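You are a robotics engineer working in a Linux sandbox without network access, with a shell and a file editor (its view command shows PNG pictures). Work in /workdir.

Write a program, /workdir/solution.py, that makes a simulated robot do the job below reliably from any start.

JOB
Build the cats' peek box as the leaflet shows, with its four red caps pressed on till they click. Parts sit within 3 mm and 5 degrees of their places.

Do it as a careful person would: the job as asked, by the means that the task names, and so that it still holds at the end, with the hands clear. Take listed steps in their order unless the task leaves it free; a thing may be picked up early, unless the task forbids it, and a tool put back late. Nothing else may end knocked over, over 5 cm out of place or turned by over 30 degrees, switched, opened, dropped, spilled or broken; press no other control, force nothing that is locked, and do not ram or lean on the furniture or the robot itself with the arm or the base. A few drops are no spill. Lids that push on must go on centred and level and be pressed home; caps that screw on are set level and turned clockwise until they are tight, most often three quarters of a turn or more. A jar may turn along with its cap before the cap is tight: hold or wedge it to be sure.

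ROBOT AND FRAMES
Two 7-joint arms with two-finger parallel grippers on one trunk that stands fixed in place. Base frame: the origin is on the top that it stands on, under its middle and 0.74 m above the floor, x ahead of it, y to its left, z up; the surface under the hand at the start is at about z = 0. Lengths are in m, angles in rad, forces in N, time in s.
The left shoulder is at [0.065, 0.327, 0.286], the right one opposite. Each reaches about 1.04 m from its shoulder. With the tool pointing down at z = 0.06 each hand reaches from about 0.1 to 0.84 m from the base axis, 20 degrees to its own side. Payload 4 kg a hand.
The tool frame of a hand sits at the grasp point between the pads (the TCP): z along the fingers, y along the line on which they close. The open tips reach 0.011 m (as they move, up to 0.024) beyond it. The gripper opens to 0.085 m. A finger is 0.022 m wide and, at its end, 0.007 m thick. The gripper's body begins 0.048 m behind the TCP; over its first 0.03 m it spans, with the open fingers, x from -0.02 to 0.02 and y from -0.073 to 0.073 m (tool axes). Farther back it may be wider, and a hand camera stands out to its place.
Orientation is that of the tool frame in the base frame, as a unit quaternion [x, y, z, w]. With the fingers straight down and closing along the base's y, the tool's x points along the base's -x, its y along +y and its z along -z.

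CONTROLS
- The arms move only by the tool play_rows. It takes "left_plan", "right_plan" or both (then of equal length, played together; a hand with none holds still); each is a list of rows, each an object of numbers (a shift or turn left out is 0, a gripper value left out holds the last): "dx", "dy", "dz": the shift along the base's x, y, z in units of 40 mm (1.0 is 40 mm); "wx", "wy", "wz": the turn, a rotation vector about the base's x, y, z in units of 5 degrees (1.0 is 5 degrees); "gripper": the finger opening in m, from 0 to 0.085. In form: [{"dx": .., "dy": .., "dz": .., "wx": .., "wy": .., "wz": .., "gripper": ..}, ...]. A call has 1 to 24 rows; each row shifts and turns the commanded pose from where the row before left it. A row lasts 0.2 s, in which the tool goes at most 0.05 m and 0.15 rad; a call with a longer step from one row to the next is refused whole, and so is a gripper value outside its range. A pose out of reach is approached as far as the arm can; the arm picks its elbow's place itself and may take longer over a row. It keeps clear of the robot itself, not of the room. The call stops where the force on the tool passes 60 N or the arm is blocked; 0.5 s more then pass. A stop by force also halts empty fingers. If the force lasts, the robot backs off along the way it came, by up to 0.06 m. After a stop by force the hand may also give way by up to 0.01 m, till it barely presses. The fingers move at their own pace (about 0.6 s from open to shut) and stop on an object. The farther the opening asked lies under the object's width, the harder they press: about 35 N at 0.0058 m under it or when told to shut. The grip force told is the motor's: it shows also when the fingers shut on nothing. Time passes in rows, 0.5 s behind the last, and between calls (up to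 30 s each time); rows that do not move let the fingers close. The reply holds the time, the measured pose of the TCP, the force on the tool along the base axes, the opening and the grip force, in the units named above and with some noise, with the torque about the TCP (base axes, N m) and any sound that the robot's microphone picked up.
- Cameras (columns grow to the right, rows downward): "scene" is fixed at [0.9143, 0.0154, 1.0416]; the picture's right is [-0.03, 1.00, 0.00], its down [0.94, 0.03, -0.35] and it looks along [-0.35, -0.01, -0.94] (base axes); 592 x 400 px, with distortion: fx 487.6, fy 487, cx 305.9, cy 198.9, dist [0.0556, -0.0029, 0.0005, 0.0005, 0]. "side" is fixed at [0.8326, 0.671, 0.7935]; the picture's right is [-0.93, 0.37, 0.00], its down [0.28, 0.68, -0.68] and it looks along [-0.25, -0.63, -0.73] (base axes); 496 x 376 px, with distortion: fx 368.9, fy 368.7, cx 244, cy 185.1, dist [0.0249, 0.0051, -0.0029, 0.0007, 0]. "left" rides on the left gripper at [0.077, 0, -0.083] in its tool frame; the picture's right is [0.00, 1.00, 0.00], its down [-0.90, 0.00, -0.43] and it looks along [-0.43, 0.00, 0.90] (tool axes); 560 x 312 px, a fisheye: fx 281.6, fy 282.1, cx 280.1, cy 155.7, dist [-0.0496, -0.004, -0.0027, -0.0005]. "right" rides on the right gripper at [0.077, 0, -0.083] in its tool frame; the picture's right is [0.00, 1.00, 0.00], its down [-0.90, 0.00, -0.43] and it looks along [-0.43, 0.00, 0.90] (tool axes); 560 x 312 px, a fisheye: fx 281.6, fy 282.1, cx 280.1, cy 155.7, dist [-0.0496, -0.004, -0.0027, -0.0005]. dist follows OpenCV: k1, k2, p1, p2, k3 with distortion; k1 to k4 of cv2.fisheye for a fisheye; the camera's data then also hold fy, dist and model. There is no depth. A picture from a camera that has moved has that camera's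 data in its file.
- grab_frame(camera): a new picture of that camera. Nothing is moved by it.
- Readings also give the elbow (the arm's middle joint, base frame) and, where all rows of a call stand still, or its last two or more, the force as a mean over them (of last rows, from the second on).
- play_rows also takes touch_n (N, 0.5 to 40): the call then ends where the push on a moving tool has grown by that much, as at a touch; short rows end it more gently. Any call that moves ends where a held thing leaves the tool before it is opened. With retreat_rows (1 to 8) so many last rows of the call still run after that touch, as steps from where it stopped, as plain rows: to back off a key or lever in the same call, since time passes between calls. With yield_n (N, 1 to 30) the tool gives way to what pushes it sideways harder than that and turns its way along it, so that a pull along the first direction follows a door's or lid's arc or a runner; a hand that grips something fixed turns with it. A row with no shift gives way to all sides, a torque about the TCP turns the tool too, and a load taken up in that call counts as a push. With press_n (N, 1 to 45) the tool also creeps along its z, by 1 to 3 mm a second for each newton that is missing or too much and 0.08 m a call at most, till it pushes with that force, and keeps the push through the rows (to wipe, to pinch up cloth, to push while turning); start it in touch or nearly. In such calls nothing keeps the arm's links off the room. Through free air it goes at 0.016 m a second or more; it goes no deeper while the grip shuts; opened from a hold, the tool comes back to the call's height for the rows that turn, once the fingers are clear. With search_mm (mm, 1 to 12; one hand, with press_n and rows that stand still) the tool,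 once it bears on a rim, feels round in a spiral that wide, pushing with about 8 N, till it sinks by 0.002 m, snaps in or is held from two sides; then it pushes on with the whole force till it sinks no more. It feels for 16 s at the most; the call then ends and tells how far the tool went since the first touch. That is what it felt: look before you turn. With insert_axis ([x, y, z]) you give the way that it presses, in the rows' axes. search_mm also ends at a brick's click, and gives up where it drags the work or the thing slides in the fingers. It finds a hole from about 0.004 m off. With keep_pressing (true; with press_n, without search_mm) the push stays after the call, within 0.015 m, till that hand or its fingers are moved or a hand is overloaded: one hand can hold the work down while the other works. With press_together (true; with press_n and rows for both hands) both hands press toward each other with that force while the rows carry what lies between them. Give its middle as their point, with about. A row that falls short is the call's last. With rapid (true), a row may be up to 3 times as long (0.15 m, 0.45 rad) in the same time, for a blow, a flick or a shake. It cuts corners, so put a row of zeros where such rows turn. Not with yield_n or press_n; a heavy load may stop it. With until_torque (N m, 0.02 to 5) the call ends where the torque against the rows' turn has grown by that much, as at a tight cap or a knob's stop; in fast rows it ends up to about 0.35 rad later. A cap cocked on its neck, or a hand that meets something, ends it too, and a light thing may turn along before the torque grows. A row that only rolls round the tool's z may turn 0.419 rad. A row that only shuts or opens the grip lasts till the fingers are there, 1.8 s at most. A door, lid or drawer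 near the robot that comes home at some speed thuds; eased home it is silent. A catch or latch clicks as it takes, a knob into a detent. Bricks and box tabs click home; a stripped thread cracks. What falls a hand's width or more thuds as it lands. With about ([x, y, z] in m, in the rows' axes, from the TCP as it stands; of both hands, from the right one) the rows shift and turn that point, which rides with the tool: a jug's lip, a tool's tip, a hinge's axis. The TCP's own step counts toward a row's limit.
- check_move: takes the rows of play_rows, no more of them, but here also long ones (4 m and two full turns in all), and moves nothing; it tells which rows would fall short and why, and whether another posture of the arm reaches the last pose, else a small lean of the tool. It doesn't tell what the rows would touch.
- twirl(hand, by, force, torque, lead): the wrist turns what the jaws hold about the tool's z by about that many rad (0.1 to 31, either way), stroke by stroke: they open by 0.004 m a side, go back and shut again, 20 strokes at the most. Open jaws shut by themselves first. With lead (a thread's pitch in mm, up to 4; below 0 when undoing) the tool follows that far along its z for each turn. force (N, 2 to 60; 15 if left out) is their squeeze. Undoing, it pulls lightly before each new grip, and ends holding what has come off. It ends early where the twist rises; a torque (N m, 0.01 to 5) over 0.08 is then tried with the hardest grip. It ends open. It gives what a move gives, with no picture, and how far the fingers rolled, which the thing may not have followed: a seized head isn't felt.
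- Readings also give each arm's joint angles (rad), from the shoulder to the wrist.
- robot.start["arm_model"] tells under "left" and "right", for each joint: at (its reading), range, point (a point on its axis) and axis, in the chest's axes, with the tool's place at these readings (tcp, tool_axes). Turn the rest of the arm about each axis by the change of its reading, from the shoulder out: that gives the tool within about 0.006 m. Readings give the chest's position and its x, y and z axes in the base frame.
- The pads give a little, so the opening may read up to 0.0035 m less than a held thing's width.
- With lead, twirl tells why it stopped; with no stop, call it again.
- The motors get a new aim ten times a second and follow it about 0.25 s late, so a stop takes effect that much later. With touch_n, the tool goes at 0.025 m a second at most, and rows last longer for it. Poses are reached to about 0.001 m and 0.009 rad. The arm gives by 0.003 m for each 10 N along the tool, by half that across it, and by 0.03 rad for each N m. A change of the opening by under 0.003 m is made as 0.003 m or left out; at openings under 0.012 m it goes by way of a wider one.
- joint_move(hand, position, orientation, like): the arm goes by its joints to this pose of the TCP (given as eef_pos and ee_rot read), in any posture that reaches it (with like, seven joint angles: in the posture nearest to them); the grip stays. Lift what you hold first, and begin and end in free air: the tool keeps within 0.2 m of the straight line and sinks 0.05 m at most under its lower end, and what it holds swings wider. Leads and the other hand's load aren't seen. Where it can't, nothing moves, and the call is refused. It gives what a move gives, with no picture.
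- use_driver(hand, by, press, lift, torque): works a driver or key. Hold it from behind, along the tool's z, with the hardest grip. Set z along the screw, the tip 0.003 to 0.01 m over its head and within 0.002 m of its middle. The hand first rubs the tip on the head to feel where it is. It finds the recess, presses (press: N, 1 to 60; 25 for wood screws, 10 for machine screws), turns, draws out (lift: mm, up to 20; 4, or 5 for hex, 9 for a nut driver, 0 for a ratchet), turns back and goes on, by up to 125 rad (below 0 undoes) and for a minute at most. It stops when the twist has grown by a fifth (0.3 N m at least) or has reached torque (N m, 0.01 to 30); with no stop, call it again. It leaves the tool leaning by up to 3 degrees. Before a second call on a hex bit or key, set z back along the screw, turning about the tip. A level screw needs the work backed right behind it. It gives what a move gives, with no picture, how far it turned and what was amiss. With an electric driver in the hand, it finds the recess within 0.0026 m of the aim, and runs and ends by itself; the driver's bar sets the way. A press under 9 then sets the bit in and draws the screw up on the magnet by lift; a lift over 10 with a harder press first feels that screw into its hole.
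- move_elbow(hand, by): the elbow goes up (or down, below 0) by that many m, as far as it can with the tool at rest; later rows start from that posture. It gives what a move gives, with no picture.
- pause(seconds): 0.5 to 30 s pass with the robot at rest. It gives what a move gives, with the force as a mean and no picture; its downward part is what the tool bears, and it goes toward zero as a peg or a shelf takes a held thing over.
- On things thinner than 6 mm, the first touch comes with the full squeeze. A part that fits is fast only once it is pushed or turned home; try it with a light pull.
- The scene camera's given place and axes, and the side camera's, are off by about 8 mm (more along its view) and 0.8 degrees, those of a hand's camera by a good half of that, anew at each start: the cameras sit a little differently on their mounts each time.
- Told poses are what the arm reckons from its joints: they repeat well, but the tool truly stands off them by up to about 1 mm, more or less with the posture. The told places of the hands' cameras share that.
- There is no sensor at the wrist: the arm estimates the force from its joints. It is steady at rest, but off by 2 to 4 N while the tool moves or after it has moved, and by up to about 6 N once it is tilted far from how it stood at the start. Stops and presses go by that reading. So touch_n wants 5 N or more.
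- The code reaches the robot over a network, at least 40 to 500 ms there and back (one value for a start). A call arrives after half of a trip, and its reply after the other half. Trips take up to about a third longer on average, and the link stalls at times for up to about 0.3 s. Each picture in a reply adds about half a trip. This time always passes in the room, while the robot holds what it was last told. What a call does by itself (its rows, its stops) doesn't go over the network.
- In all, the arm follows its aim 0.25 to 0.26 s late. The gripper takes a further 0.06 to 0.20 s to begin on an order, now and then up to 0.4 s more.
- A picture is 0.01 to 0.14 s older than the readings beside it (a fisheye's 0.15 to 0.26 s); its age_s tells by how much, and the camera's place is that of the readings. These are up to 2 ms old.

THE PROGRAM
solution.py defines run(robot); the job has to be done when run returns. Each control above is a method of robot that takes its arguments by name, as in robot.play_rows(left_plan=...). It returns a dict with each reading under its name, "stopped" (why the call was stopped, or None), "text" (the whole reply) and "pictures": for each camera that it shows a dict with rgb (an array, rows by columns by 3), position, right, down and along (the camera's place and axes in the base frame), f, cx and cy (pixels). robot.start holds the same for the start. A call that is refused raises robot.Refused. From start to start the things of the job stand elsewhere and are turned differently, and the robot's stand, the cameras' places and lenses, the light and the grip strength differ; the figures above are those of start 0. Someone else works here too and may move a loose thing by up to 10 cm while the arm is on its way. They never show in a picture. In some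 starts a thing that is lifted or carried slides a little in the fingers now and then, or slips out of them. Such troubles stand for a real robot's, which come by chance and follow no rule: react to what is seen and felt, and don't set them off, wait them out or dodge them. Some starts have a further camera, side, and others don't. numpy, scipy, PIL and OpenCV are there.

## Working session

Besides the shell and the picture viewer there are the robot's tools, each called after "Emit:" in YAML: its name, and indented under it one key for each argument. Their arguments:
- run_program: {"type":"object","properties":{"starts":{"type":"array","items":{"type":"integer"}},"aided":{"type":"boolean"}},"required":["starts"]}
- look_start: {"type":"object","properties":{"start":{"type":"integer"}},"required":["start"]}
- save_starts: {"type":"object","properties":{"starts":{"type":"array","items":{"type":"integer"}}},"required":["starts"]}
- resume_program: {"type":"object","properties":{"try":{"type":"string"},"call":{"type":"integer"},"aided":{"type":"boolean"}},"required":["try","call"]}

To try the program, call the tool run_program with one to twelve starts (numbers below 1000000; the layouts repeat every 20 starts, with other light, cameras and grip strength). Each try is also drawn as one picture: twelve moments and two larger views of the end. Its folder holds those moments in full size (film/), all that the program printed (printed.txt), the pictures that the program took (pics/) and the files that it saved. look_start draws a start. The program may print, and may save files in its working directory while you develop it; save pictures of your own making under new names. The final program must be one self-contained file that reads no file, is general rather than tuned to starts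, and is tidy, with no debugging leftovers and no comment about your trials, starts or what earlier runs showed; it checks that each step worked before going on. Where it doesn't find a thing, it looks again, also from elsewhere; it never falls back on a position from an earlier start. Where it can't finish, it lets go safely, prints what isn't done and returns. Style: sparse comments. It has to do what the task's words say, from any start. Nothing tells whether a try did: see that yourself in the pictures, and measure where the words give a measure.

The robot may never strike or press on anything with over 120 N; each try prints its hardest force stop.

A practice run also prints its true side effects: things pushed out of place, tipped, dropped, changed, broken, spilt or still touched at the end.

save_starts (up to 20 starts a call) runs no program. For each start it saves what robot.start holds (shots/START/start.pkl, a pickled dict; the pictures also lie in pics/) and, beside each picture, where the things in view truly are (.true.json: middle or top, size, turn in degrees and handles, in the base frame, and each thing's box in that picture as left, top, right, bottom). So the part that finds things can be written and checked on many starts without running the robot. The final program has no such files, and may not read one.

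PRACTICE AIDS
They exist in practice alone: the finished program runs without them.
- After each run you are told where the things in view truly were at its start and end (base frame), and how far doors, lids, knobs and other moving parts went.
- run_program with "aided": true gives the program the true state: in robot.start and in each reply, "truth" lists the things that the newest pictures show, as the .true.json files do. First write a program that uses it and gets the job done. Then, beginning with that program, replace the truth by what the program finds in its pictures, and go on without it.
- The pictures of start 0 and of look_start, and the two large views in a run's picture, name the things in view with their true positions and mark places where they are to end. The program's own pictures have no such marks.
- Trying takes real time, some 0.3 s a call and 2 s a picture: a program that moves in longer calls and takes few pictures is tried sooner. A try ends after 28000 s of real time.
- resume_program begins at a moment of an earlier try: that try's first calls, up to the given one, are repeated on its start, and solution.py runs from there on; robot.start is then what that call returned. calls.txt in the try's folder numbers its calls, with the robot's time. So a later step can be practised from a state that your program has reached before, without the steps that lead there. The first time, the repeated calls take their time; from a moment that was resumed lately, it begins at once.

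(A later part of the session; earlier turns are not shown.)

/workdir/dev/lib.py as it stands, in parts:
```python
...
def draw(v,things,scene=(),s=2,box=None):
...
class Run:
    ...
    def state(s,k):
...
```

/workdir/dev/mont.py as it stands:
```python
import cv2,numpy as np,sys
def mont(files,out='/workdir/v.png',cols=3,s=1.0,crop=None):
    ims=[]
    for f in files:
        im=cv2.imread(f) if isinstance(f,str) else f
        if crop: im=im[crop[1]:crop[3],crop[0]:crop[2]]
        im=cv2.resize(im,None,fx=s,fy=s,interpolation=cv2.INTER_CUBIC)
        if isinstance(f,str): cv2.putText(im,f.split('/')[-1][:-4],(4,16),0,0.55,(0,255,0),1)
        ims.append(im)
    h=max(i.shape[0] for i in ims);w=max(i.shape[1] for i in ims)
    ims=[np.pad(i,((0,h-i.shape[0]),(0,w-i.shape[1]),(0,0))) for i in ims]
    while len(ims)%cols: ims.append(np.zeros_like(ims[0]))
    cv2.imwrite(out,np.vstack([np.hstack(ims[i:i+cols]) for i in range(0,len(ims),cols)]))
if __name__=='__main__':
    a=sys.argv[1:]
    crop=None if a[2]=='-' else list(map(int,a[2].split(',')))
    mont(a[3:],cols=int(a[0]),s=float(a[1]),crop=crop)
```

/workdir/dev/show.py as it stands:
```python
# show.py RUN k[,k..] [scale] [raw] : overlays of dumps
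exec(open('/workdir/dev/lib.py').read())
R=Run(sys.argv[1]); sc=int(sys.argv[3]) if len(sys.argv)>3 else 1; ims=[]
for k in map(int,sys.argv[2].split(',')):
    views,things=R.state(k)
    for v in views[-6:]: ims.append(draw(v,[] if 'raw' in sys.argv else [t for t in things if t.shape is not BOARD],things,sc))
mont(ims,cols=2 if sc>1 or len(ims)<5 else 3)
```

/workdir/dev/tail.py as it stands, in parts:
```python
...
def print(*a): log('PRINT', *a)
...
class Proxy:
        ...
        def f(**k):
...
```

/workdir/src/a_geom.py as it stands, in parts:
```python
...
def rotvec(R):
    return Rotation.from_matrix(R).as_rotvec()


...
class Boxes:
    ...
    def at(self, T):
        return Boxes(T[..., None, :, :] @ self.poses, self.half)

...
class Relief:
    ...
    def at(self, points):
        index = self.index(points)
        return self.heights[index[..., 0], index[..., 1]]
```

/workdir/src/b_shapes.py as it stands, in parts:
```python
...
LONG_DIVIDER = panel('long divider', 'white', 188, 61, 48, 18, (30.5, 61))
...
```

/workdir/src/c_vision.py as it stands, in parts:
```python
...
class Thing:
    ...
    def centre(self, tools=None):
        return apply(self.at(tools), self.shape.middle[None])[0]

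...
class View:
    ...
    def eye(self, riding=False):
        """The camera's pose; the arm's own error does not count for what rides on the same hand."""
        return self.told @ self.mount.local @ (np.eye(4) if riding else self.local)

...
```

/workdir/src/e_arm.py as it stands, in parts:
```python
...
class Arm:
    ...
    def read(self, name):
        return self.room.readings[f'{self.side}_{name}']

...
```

Emit:
run_program:
  starts: [200,205]
  aided: true

```text
start 200: the program ran to its end; ended at 683 s after 364 calls; force stops 0; side effects: none; picture: runs/014_start200/film.png
truly, at the start (base frame, m): corner post middle [0.635, -0.305, 0.053], turned -180.0 degrees; corner post middle [0.635, -0.239, 0.053], turned 90.0 degrees; corner post middle [0.612, -0.367, 0.042], turned -70.0 degrees; corner post middle [0.635, -0.107, 0.053], turned -180.0 degrees; long wall middle [0.455, 0.355, 0.038], turned 90.0 degrees; short wall middle [0.555, 0.355, 0.039], turned 90.0 degrees; long wall middle [0.405, 0.355, 0.038], turned 90.0 degrees; short wall middle [0.505, 0.355, 0.039], turned 90.0 degrees; long divider middle [0.655, 0.355, 0.04], turned 90.0 degrees; short divider middle [0.605, 0.355, 0.041], turned 90.0 degrees; peek box lid middle [0.465, -0.205, 0.033], turned 90.0 degrees; post cap middle [0.648, -0.01, 0.02], turned 90.0 degrees; post cap middle [0.648, 0.05, 0.02], turned 90.0 degrees; post cap middle [0.648, 0.11, 0.02], turned 90.0 degrees; post cap middle [0.648, 0.17, 0.02], turned 90.0 degrees; peek box floor middle [0.5, 0.08, 0.018], turned 90.0 degrees
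truly, at the end (base frame, m): corner post middle [0.635, -0.305, 0.053], turned -180.0 degrees; corner post middle [0.635, -0.239, 0.053], turned 90.0 degrees; corner post middle [0.612, -0.367, 0.042], turned -70.0 degrees; corner post middle [0.635, -0.107, 0.053], turned -180.0 degrees; long wall middle [0.455, 0.355, 0.038], turned 90.0 degrees; short wall middle [0.555, 0.355, 0.039], turned 90.0 degrees; long wall middle [0.405, 0.355, 0.038], turned 90.0 degrees; short wall middle [0.505, 0.355, 0.039], turned 90.0 degrees; long divider middle [0.669, 0.235, 0.026], turned -89.0 degrees; short divider middle [0.605, 0.355, 0.041], turned 90.0 degrees; peek box lid middle [0.465, -0.205, 0.033], turned 90.0 degrees; post cap middle [0.648, -0.01, 0.02], turned 90.0 degrees; post cap middle [0.648, 0.05, 0.02], turned 90.0 degrees; post cap middle [0.648, 0.11, 0.02], turned 90.0 degrees; post cap middle [0.648, 0.17, 0.02], turned 90.0 degrees; tea towel middle [0.75, -0.701, 0.142], its own corners [[0.917, -0.815, 0.14], [0.915, -0.811, 0.142], [0.909, -0.812, 0.143], [0.904, -0.812, 0.146]], 27% lying open

start 205: the program ran to its end; ended at 1742 s after 756 calls; force stops 0; side effects: none; picture: runs/014_start205/film.png
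truly, at the start (base frame, m): corner post middle [0.572, -0.519, 0.013], turned 164.0 degrees; corner post middle [0.635, -0.339, 0.053], turned 90.0 degrees; corner post middle [0.635, -0.273, 0.053], turned 0.0 degrees; corner post middle [0.593, -0.221, 0.052], turned -97.0 degrees; long wall middle [0.455, 0.255, 0.038], turned 90.0 degrees; short wall middle [0.555, 0.255, 0.039], turned 90.0 degrees; long wall middle [0.405, 0.255, 0.038], turned 90.0 degrees; short wall middle [0.505, 0.255, 0.039], turned 90.0 degrees; long divider middle [0.655, 0.255, 0.04], turned 90.0 degrees; short divider middle [0.605, 0.255, 0.041], turned 90.0 degrees; peek box lid middle [0.465, -0.305, 0.033], turned 90.0 degrees; post cap middle [0.648, -0.11, 0.02], turned 90.0 degrees; post cap middle [0.502, 0.147, 0.02], turned -112.0 degrees; post cap middle [0.648, 0.01, 0.02], turned 90.0 degrees; post cap middle [0.648, 0.07, 0.02], turned 90.0 degrees; peek box floor middle [0.5, -0.02, 0.018], turned 90.0 degrees
truly, at the end (base frame, m): corner post middle [0.572, -0.519, 0.013], turned 164.0 degrees; corner post middle [0.635, -0.339, 0.053], turned 90.0 degrees; corner post middle [0.635, -0.273, 0.053], turned 0.0 degrees; corner post middle [0.593, -0.221, 0.052], turned -97.0 degrees; long wall middle [0.455, 0.255, 0.038], turned 90.0 degrees; short wall middle [0.555, 0.255, 0.039], turned 90.0 degrees; long wall middle [0.405, 0.255, 0.038], turned 90.0 degrees; short wall middle [0.505, 0.255, 0.039], turned 90.0 degrees; long divider middle [0.655, 0.255, 0.04], turned 90.0 degrees; short divider middle [0.605, 0.255, 0.041], turned 90.0 degrees; peek box lid middle [0.465, -0.305, 0.033], turned 90.0 degrees; post cap middle [0.648, -0.11, 0.02],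 turned 90.0 degrees; post cap middle [0.502, 0.147, 0.02], turned -112.0 degrees; post cap middle [0.648, 0.01, 0.02], turned 90.0 degrees; post cap middle [0.648, 0.07, 0.02], turned 90.0 degrees
```

```bash
cd /workdir; for s in 200 205; do echo "#### $s"; grep -v '^\[[0-9 ]*\]     \(joint_move\|floor\|mat\|lid\|long\|short\|post\|cap\)' runs/014_start$s/log.txt | cut -c1-220 | head -48; done
```

```text
#### 200
[37 73] adjust [0.93 0.89 0.92 0.83 0.92 0.74 0.78 0.84] #1
[80 165] cand lid [((0.76), [465, -205, 33])] #2
[80 165] cand long wall [((0.76), [454, 355, 38]), ((0.68), [404, 355, 39])] #3
[80 165] cand short wall [((0.77), [504, 354, 39]), ((0.72), [554, 354, 39])] #4
[80 165] cand short divider [((0.71), [604, 355, 40])] #5
[80 165] cand long divider [((0.66), [654, 355, 40])] #6
[80 165] adjust [0.93 0.89 0.92 0.83 0.92 0.74 0.78 0.84] #7
[80 165] cand post [((0.71), [635, -107, 53]), ((0.7), [635, -239, 53]), ((0.67), [612, -367, 42]), ((0.63), [635, -304, 53])] #8
[80 165] cand cap [((0.81), [647, 110, 19]), ((0.83), [647, 50, 19]), ((0.81), [647, -10, 19]), ((0.8), [647, 170, 19])] #9
[80 165] survey done cpu 65 mounts [ 6.23 -3.01 -1.67  0.33  0.13  0.12] [-1.79  2.84 -4.21 -0.27 -0.28  0.35] #10
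[80 165] == add long divider #11
[87 207] inspect long divider True +2 0.8 16 [654 355  10] z[-0.  0.  1.] yaw-90 true[ 0.8  0.5 -0.4] yaw90.0 tilt0 #12
[87 207] PLAN long divider 0.0 [654 355  10] z[-0.  0.  1.] yaw-90 seat [ 0.  0. 12.] left [-20   0  67] z[ 0.  0. -1.] yaw180 lean 0 0 cpu 0.4 #13
[92 217] take left err [ 0.55 -0.14  0.61  0.2   0.25 -0.04] true[ 0.6 -1.4 -0.5] yaw90.0 tilt0
[93 218]    width 0.0048 26.6 [-0.2, 1.7, -0.5]
[105 244] gauge [0.61 0.63 0.88] inhand [-2.6  0.3  1.4 -0.1 -0.2  0.1] floor [-0.9  0.2 -0.  -0. ] obs [0.7 0.2 0.8] err [-0.4  2.9 20.8  0.6 -0.   0.3] #14
[106 246]       lower 13.0  [-0.4  0.1 12.8  0.1  0.3 -0.2] [-0.1, 0.0, -0.5]
[108 246] gauge [0.54 0.58 0.9 ] inhand [-2.6  0.2  1.2  0.1 -0.1  0. ] floor [0.1 0.2 0.1 0. ] obs [0.5 0.5 0.9] err [-0.4 -0.  12.8 -0.   0.2 -0.2] #15
[109 248]       lower 10.0 [0. 0.] [ 0.6 -0.7 10.3 -0.3 -0.4 -0.3] [0.2, -0.4, -0.4]
[110 250]       lower 6.5 [0. 0.] [-0.6  0.4  6.4 -0.   0.2  0.3] [-0.3, 0.6, 0.0]
[111 252]     play_rows stopped in row 5 (left hand): touch
[111 252]       lower -1.0 [0. 0.] [ 0.1  0.2 -0.3 -0.2  0.2 -0.3] [-1.4, 0.3, 2.6]
[113 252] gauge [0.6  0.62 0.89] inhand [-1.9  0.1  0.7  0.4  1.  -0. ] floor [ 0.1  0.1  0.1 -0. ] obs [0.5 0.6 0.4] err [ 0.  -0.7  0.1 -1.3 -0.1 -0.2] #16
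[115 255]       lower 10.0 [0.8 0. ] [ 0.1  0.7 10.2 -0.1 -0.2 -0.1] [-0.5, 0.9, -0.8]
[116 256]       lower 6.5 [0.8 0. ] [ 0.   0.7  6.5  0.   0.3 -0.1] [0.6, 0.9, -1.3]
[117 258]     play_rows stopped in row 6 (left hand): touch
[117 258]       lower -1.0 [0.8 0. ] [-0.1  0.5  1.  -0.5 -0.2  0.3] [0.6, 0.4, -0.6]
[119 258] gauge [0.65 0.64 0.88] inhand [-1.1 -0.   0.2  0.5  1.9  0. ] floor [-0.1 -0.1 -0.1  0. ] obs [0.6 0.7 0.7] err [ 0.1 -0.2  1.7 -1.4 -0.2  0.2] #17
[121 262]       lower 10.0 [0.8 0.6] [-2.   1.7 10.   0.2  0.2  0.1] [-0.1, -0.5, 0.0]
[122 264]       lower 6.5 [0.8 0.6] [ 0.5  0.1  5.8 -0.1 -0.2  0. ] [0.6, -1.3, -1.9]
[123 265]     play_rows stopped in row 6 (left hand): touch
[123 265]       lower -1.0 [0.8 0.6] [ 0.5  0.3  2.6 -0.6 -0.  -0.3] [-0.5, -1.3, -1.3]
[125 265] gauge [0.58 0.65 0.88] inhand [-0.6  0.1  0.2  0.5  2.4 -0. ] floor [ 0.1 -0.1  0.2  0. ] obs [0.7 0.9 0.3] err [ 0.3 -0.2  2.4 -1.1 -0.1 -0.2] #18
[127 269]       lower 10.0 [ 0.8 -0.6] [ 0.3  0.7  9.2 -0.1  0.2 -0.1] [1.1, -0.2, -0.7]
[128 270]       lower 6.5 [ 0.8 -0.6] [ 0.5  0.8  7.3 -0.1  0.2 -0.1] [0.8, -0.1, -1.8]
[129 272]     play_rows stopped in row 5 (left hand): touch
[129 272]       lower -1.0 [ 0.8 -0.6] [ 0.3  1.3  3.3  0.3 -0.   0.3] [-0.6, -0.6, 0.7]
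[131 272] gauge [0.59 0.67 0.88] inhand [-0.5 -0.   0.3  0.5  3.   0. ] floor [ 0.   0.2 -0.4 -0.1] obs [0.5 0.4 0.7] err [ 0.3  1.   3.6 -0.3 -0.   0.3] #19
[133 275]       lower 10.0 [1.5 0. ] [-0.2  1.   9.8 -0.3 -0.  -0.2] [0.2, -0.6, 1.7]
[134 276]       lower 6.5 [1.5 0. ] [ 0.6  1.7  6.4  0.1 -0.2 -0.1] [1.5, -0.5, -0.3]
[135 278]     play_rows stopped in row 4 (left hand): touch
[135 278]       lower -1.0 [1.5 0. ] [ 0.3  1.3  3.7 -0.2 -0.2  0.1] [2.3, 0.2, 0.0]
[137 278] gauge [0.6  0.66 0.88] inhand [-0.7 -0.1  0.6  0.6  3.2 -0. ] floor [0.1 0.1 0.1 0. ] obs [0.3 0.5 0.6] err [ 0.3  1.5  3.3 -0.4 -0.3  0.1] #20
[139 281]       lower 10.0 [0.1 0. ] [-0.7  0.8 10.   0.3 -0.1  0.2] [0.0, -0.5, -1.2]
[140 283]       lower 6.5 [0.1 0. ] [ 0.6 -0.7  6.6 -0.2  0.2 -0.4] [-1.6, 0.3, -0.9]
[141 284]     play_rows stopped in row 5 (left hand): touch
[141 284]       lower -1.0 [0.1 0. ] [-0.2  0.2  3.2 -0.2 -0.1  0.1] [-0.2, 0.6, 0.5]
[143 284] gauge [0.63 0.66 0.88] inhand [ 0.2 -0.4  1.3  0.8  3.9  0. ] floor [-0.1  0.  -0.1 -0. ] obs [0.5 0.7 0.8] err [ 0.2 -0.7  2.5 -0.9 -0.3  0.1] #21
#### 205
[36 77] adjust [0.93 0.87 0.82 0.92 0.94 0.9  0.92 0.92] #1
[79 176] cand lid [] #2
[79 176] cand long wall [] #3
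[79 176] cand short wall [] #4
[79 176] cand short divider [] #5
[79 176] cand long divider [] #6
[79 176] adjust [0.93 0.87 0.82 0.92 0.94 0.9  0.92 0.92] #7
[79 176] cand post [] #8
[79 176] cand cap [] #9
[79 176] == hunt long divider #10
[93 236] cand long divider [((0.74), [656, 255, 41])] #11
[93 236] inspect long divider True +0 0.73 8 [656 255  10] z[-0. -0.  1.] yaw90 true[-0.6 -0.3 -0.8] yaw90.0 tilt0 #12
[93 236] == hunt short divider #13
[106 267] cand short divider [] #14
[119 298] cand short divider [] #15
[134 334] cand short divider [] #16
[148 363] cand short divider [] #17
[162 396] cand short divider [] #18
[177 431] cand short divider [] #19
[177 431] == hunt post #20
[191 470] cand post [] #21
[204 506] cand post [] #22
[219 547] cand post [] #23
[233 580] cand post [] #24
[247 616] cand post [] #25
[262 654] cand post [] #26
[262 654] == hunt long wall #27
[276 695] cand long wall [] #28
[289 725] cand long wall [] #29
[304 760] cand long wall [] #30
[318 789] cand long wall [] #31
[332 822] cand long wall [] #32
[347 856] cand long wall [] #33
[347 856] == hunt short wall #34
[361 893] cand short wall [] #35
[375 926] cand short wall [] #36
[383 941] check left hand would fall short: row 4, 5, 6, 7, 8, 9, 10, 11, 12, 13 (row 4: joint 7 at its end (1 is at the shoulder); short by 0.003 m and 0.087 rad; another posture of the arm reaches the last pose)
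[391 969] cand short wall [] #37
[405 997] cand short wall [] #38
[419 1028] cand short wall [] #39
[434 1064] cand short wall [] #40
[434 1064] == hunt lid #41
[448 1101] cand lid [] #42
[461 1132] cand lid [] #43
[476 1168] cand lid [] #44
[490 1197] cand lid [] #45
[504 1228] cand lid [] #46
[519 1262] cand lid [] #47
```

```bash
cd /workdir && grep -v '^\[[0-9 ]*\]     \(joint_move\|floor\|mat\|lid\|long\|short\|post\|cap\|play\)' runs/014_start200/log.txt | grep -v 'lower \(10\|6\)'| cut -c1-200 | sed -n '32,70p'; python3 dev/show.py 014_start200 15,16 2
```

```text
[149 291] gauge [0.58 0.65 0.9 ] inhand [ 0.3 -0.3  1.2  0.9  4.  -0.1] floor [ 0.1 -0.3  0.1  0. ] obs [0.3 0.5 0.5] err [-0.4  2.2  3.2 -0.1 -0.4 -0. ] #22
[153 298]       lower -1.0 [-0.  -0.8] [ 1.   0.   1.8 -0.3 -0.  -0.1] [0.7, -0.1, -0.4]
[155 298] gauge [0.53 0.64 0.88] inhand [ 1.7 -0.1  0.8  0.6  5.1 -0. ] floor [-0.2  0.1 -0.  -0.1] obs [0.7 0.5 0.6] err [ 1.1 -1.5  2.1 -1.5  0.2 -0. ] #23
[159 304]       lower -1.0 [-0.   0.8] [-0.6  0.5  3.5  0.1 -0.4  0. ] [1.9, 2.8, -1.6]
[161 304] gauge [0.66 0.65 0.9 ] inhand [ 2.4 -0.3  1.5  0.9  5.6  0. ] floor [-0.2 -0.3 -0.1 -0. ] obs [0.7 0.5 0.5] err [-0.3  0.1  3.  -0.4 -0.6 -0. ] #24
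[165 311]       lower -1.0 [ 1.6 -0.8] [ 1.   1.3  2.8 -0.2 -0.3 -0.1] [0.5, 0.5, 0.6]
[167 311] gauge [0.62 0.64 0.88] inhand [ 1.8 -0.1  1.4  0.6  6.  -0. ] floor [ 0.   0.3  0.3 -0. ] obs [0.5 0.6 0.7] err [ 0.8  1.7  2.6 -0.6 -0.1 -0. ] #25
[171 318]       lower -1.0 [0.8 1.4] [-2.   0.9  5.5  0.   0.2  0.1] [-0.9, -1.6, -0.6]
[173 318] gauge [0.59 0.65 0.9 ] inhand [ 3.2 -0.3  3.5  0.7  6.2  0. ] floor [-0.5 -0.1 -0.1 -0.1] obs [0.5 0.8 0.5] err [-1.3 -0.1  3.3 -0.1  0.3  0.1] #26
[177 324]       lower -1.0 [ 0.8 -1.4] [ 1.   0.8 -0.4 -0.2  0.2 -0.1] [-1.4, -0.3, 1.3]
[179 324] gauge [0.6  0.62 0.88] inhand [ 3.5  0.1  2.8  0.4  7.1 -0. ] floor [ 0.3  0.1 -0.1  0. ] obs [0.4 0.5 0.5] err [ 0.4  0.3  0.4 -1.2  0.4 -0. ] #27
[183 331]       lower -1.0 [ 2.4 -0. ] [ 0.1  2.4  2.1 -0.1 -0.1  0. ] [0.5, 0.2, 1.9]
[185 331] gauge [0.61 0.63 0.88] inhand [ 3.4  0.2  2.3  0.3  7.5 -0.1] floor [-0.2  0.1 -0.   0. ] obs [0.2 0.3 0.8] err [ 0.2  2.3  2.6 -0.4 -0.   0. ] #28
[189 338]       lower -1.0 [-0.8 -0. ] [-0.1 -0.7  3.1  0.1  0.2 -0. ] [-0.1, 2.5, 0.1]
[191 338] gauge [0.57 0.64 0.89] inhand [ 3.9  0.2  2.3  0.3  7.8 -0. ] floor [ 0.  -0.2  0.1 -0. ] obs [0.4 0.5 0.8] err [-0.2 -1.   2.9 -0.2  0.2 -0. ] #29
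[192 340] THREAD long divider 4 tries 14
[192 340] PRINT Setback: the long divider does not go in
[192 340] == set_down  #30
[197 349] == review  #31
[210 370] register 0.88 [ 0.5 -0.1 -0.   0. ]
[210 370] == add long divider #32
[221 395] cand long divider [] #33
[221 395] inspect long divider False +3 0.19 5 [689 234  11] z[-0.    0.01  1.  ] yaw90 true[-20.4   0.2 -15.5] yaw-89.0 tilt65 #34
[221 395] PRINT Setback: lost a long divider
[221 395] == review  #35
[233 416] register 0.87 [ 0.2 -0.2  0.  -0. ]
[233 416] == hunt long divider #36
[249 448] cand long divider [((0.76), [668, 235, 26])] #37
[249 448] inspect long divider True +0 0.76 26 [696 235  14] z[-0.91 -0.02  0.41] yaw91 true[ 0.7  0.2 -0.2] yaw-89.0 tilt65 #38
[249 448] == add long divider #39
[256 466] inspect long divider True +2 0.78 25 [696 235  14] z[-0.91 -0.02  0.41] yaw91 true[ 0.9  0.3 -0.5] yaw-89.0 tilt65 #40
[256 466] PRINT Setback: there is no way to take a long divider
[256 466] == review  #41
[271 497] register 0.89 [-0.5  0.2 -0.   0. ]
[271 497] == add long divider #42
[277 508] inspect long divider True +2 0.76 25 [696 235  14] z[-0.91 -0.02  0.41] yaw91 true[ 0.9  0.2 -0.6] yaw-89.0 tilt65 #43
[277 508] PRINT Setback: there is no way to take a long divider
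[277 508] == review  #44
[292 538] register 0.89 [-0.   0.1 -0.  -0. ]
```

View /workdir/v.png

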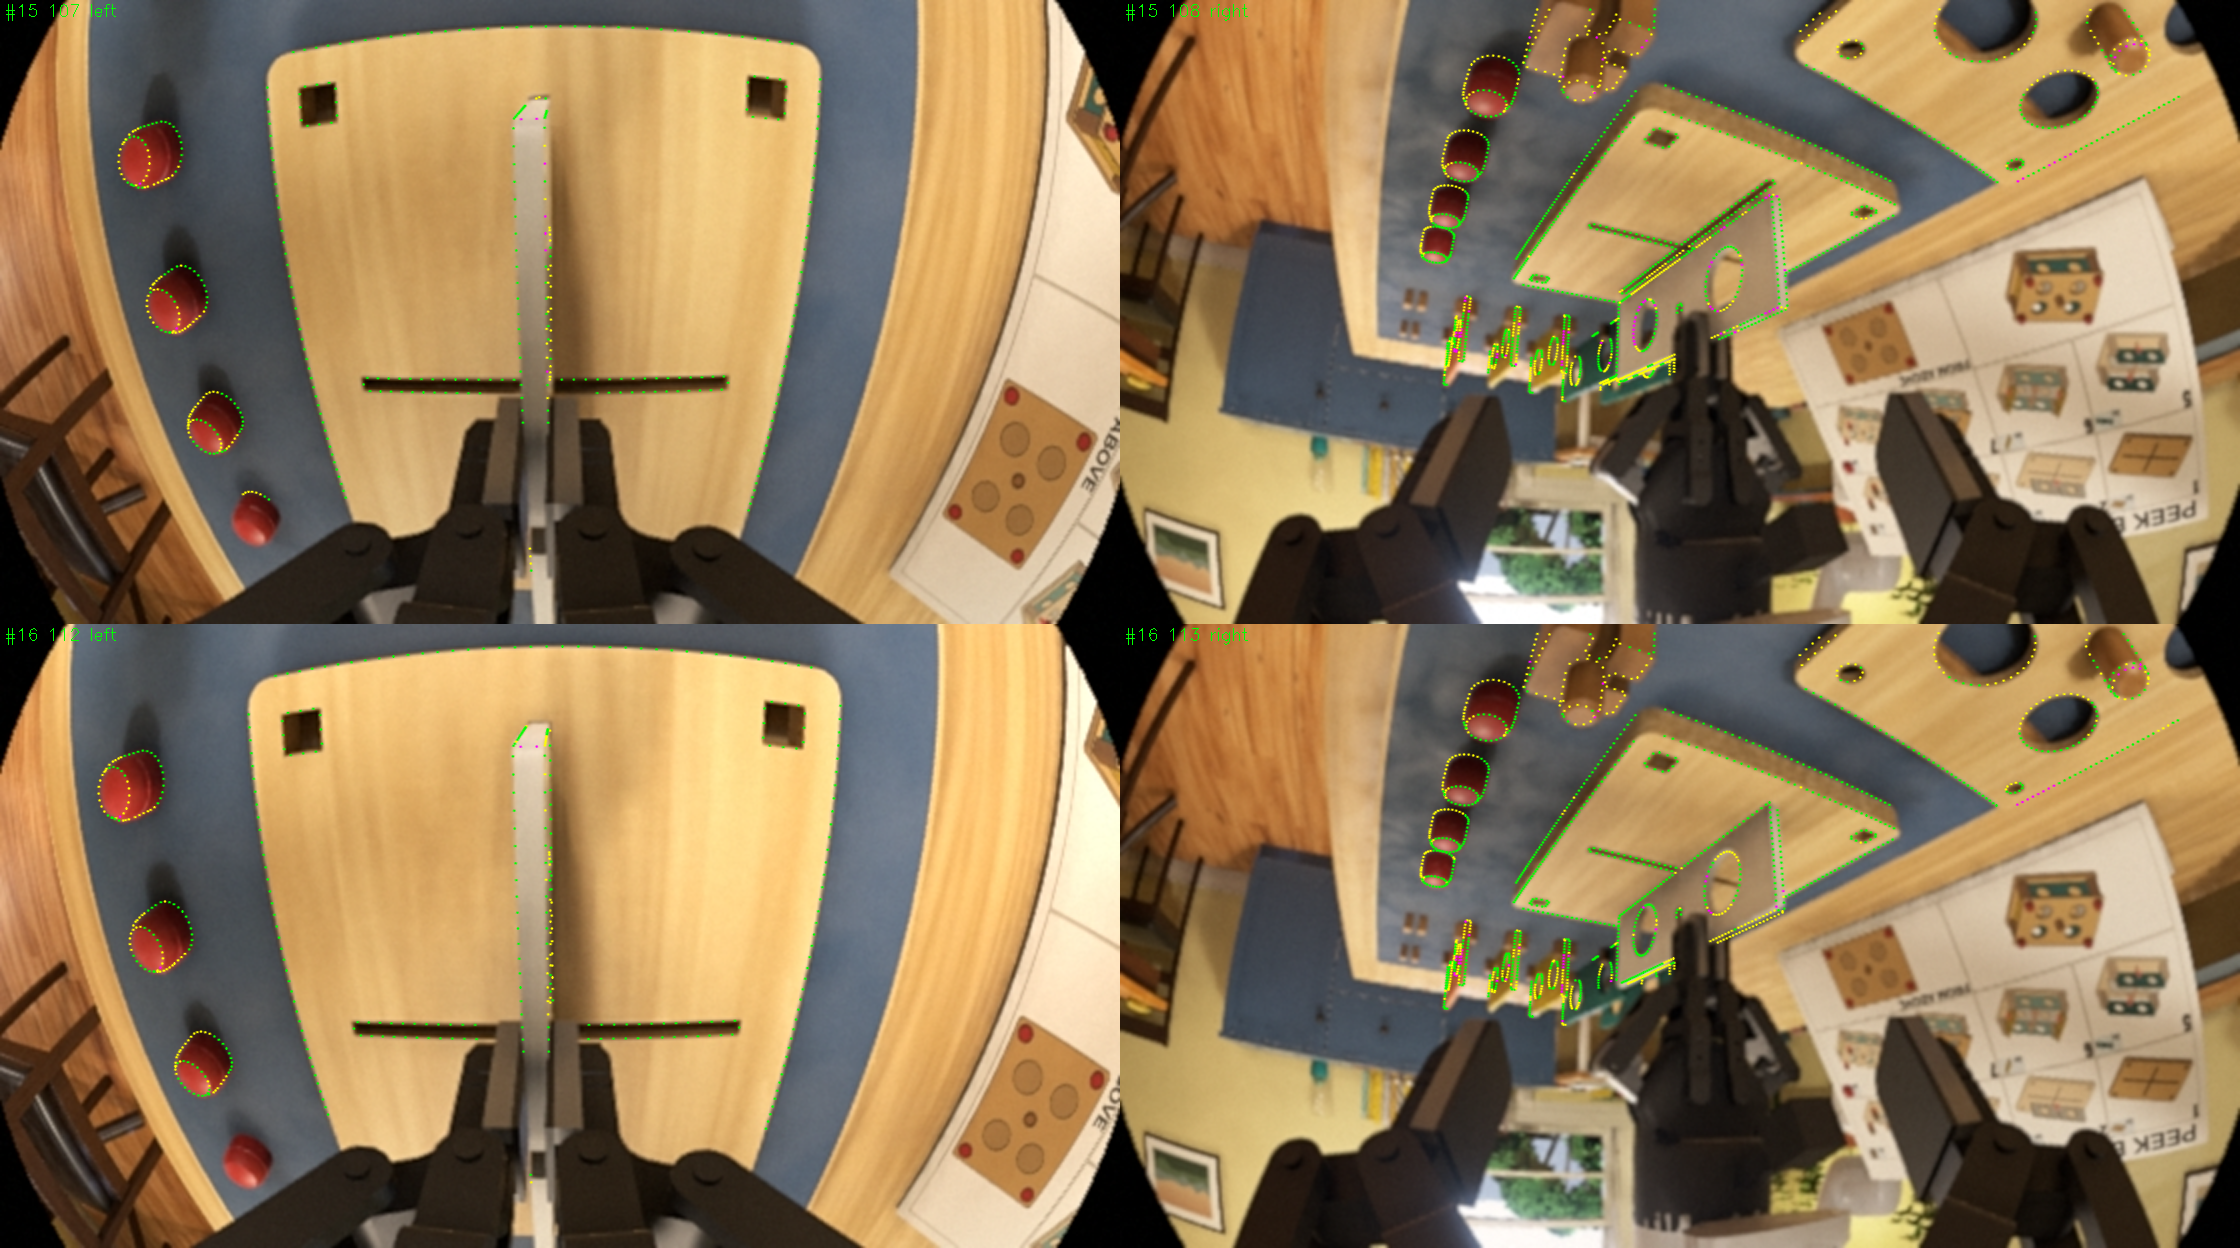

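```bash
cd /workdir && cat > t.py <<'EOF'
exec(open('/workdir/dev/lib.py').read())
R=Run('014_start200')
for k in range(14,30):
    d=R.D[k]; tr={x['name']:x for x in d['truth']}; views,things=R.state(k); p=[t for t in things if t.shape is LONG_DIVIDER][0]; f=things[0]
    me=(p.centre(views[0].tools)-f.centre())*1000; T=p.at(views[0].tools)
    t=(np.array(tr['long divider']['centre'])-(.5,.08,.018))*1000
    print(k,me.round(1),t,(t-me).round(1),tr['long divider']['yaw'],tr['long divider']['tilt'],np.degrees(T[2,:2]).round(1),tr.get('peek box floor',{}).get('centre'))
R=Run('014_start205'); views,things=R.state(2)
for t in things: print(t.shape.name,t.local[:3,3],rotvec(t.local[:3,:3]))
mont([draw(v,things,things) for v in views[8:20:2]],cols=3)
EOF
python3 t.py
```

```text
14 [-0.5  2.2 55.5] [-1.  2. 56.] [-0.5 -0.2  0.5] -90.0 0 [0.5 0.2] [0.5, 0.08, 0.018]
15 [-0.3 -0.3 47.4] [ 0.  0. 48.] [0.3 0.3 0.6] -90.0 0 [-0.1  0.2] [0.5, 0.08, 0.018]
16 [ 0.1 -0.4 34.8] [ 0.  0. 34.] [-0.1  0.4 -0.8] -90.0 0 [-1.2 -0. ] [0.5, 0.08, 0.018]
17 [ 0.3  0.  36.3] [ 0.  0. 35.] [-0.3 -0.  -1.3] -90.0 1 [-1.5 -0.1] [0.5, 0.08, 0.018]
18 [ 0.4 -0.1 37.3] [ 0.  0. 36.] [-0.4  0.1 -1.3] -90.0 1 [-1.1  0. ] [0.5, 0.08, 0.018]
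19 [ 0.3  1.1 38.1] [ 0.  1. 37.] [-0.3 -0.1 -1.1] -90.0 2 [-0.4  0.2] [0.5, 0.08, 0.018]
20 [ 0.3  1.7 37.8] [ 0.  1. 37.] [-0.3 -0.7 -0.8] -90.0 1 [-0.4 -0.1] [0.5, 0.08, 0.018]
21 [ 0.3 -0.2 36.9] [ 0.  0. 36.] [-0.3  0.2 -0.9] -90.0 1 [-0.9 -0.2] [0.5, 0.08, 0.018]
22 [-0.3  1.8 37.7] [ 0.  2. 37.] [ 0.3  0.2 -0.7] -90.0 2 [-0.2 -0.3] [0.5, 0.08, 0.018]
23 [ 1.3 -1.1 36.7] [ 1. -1. 35.] [-0.3  0.1 -1.7] -90.0 1 [-1.5  0.4] [0.5, 0.08, 0.018]
24 [-0.6 -0.2 37.7] [-1.  0. 37.] [-0.4  0.2 -0.7] -90.0 1 [-0.6 -0.5] [0.5, 0.08, 0.018]
25 [ 0.8  1.9 37.6] [ 0.  1. 36.] [-0.8 -0.9 -1.6] -90.0 1 [-0.7  0.1] [0.5, 0.08, 0.018]
26 [-1.  -0.4 37.8] [-2.  0. 38.] [-1.   0.4  0.2] -90.0 0 [-0.2  0.3] [0.499, 0.08, 0.018]
27 [ 0.7  0.8 34.8] [ 0.  1. 35.] [-0.7  0.2  0.2] -90.0 1 [-1.3  0.5] [0.499, 0.08, 0.018]
28 [ 0.3  2.2 37.1] [ 0.  2. 36.] [-0.3 -0.2 -1.1] -90.0 1 [-0.5  0.1] [0.499, 0.08, 0.018]
29 [ 0.1 -1.3 37.5] [-1. -1. 37.] [-1.1  0.3 -0.5] -90.0 2 [-0.3  0.3] [0.499, 0.08, 0.018]
floor [ 0.5  -0.02  0.01] [ 0.   -0.   -1.57]
mat [ 0.59  0.77 -0.  ] [0.   0.   0.32]
```

View /workdir/v.png

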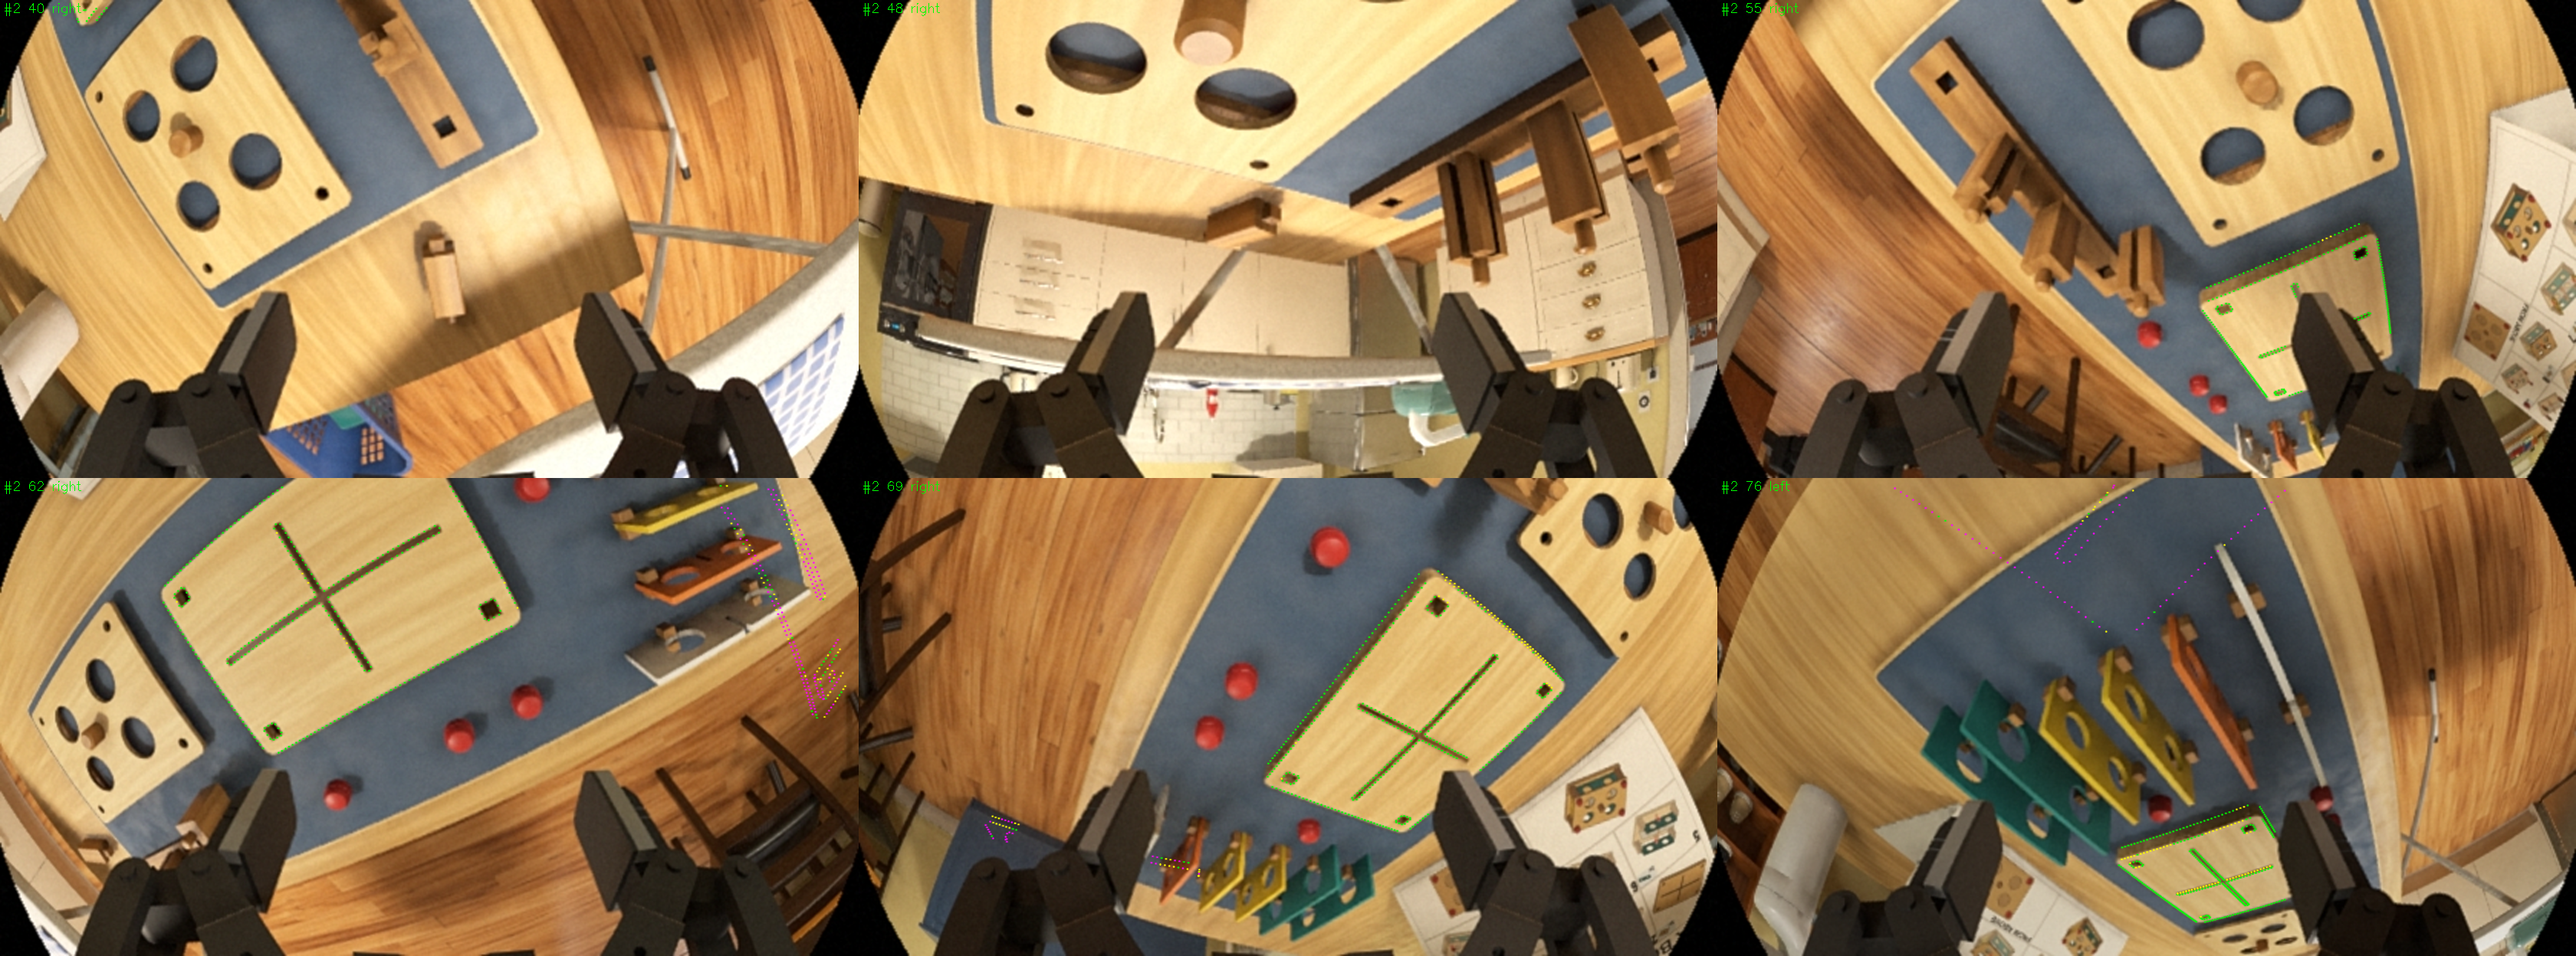

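```bash
cd /workdir && cat > t.py <<'EOF'
exec(open('/workdir/dev/lib.py').read())
R=Run('014_start200'); ims=[]
for k in (15,22):
    views,things=R.state(k); p=[t for t in things if t.shape is LONG_DIVIDER][0]; v=views[1]
    print(np.linalg.norm(v.eye()[:3,3]-p.centre(v.tools)),v.eye()[:3,2])
    for o in (0,1): ims.append(draw(v,[p,things[0]] if o else [],things,7,(p.centre(v.tools),130,120)))
mont(ims,cols=2)
EOF
python3 t.py
```

```text
0.34783236427935027 [-0.47  0.82 -0.33]
0.35345251130245625 [-0.47  0.82 -0.33]
```

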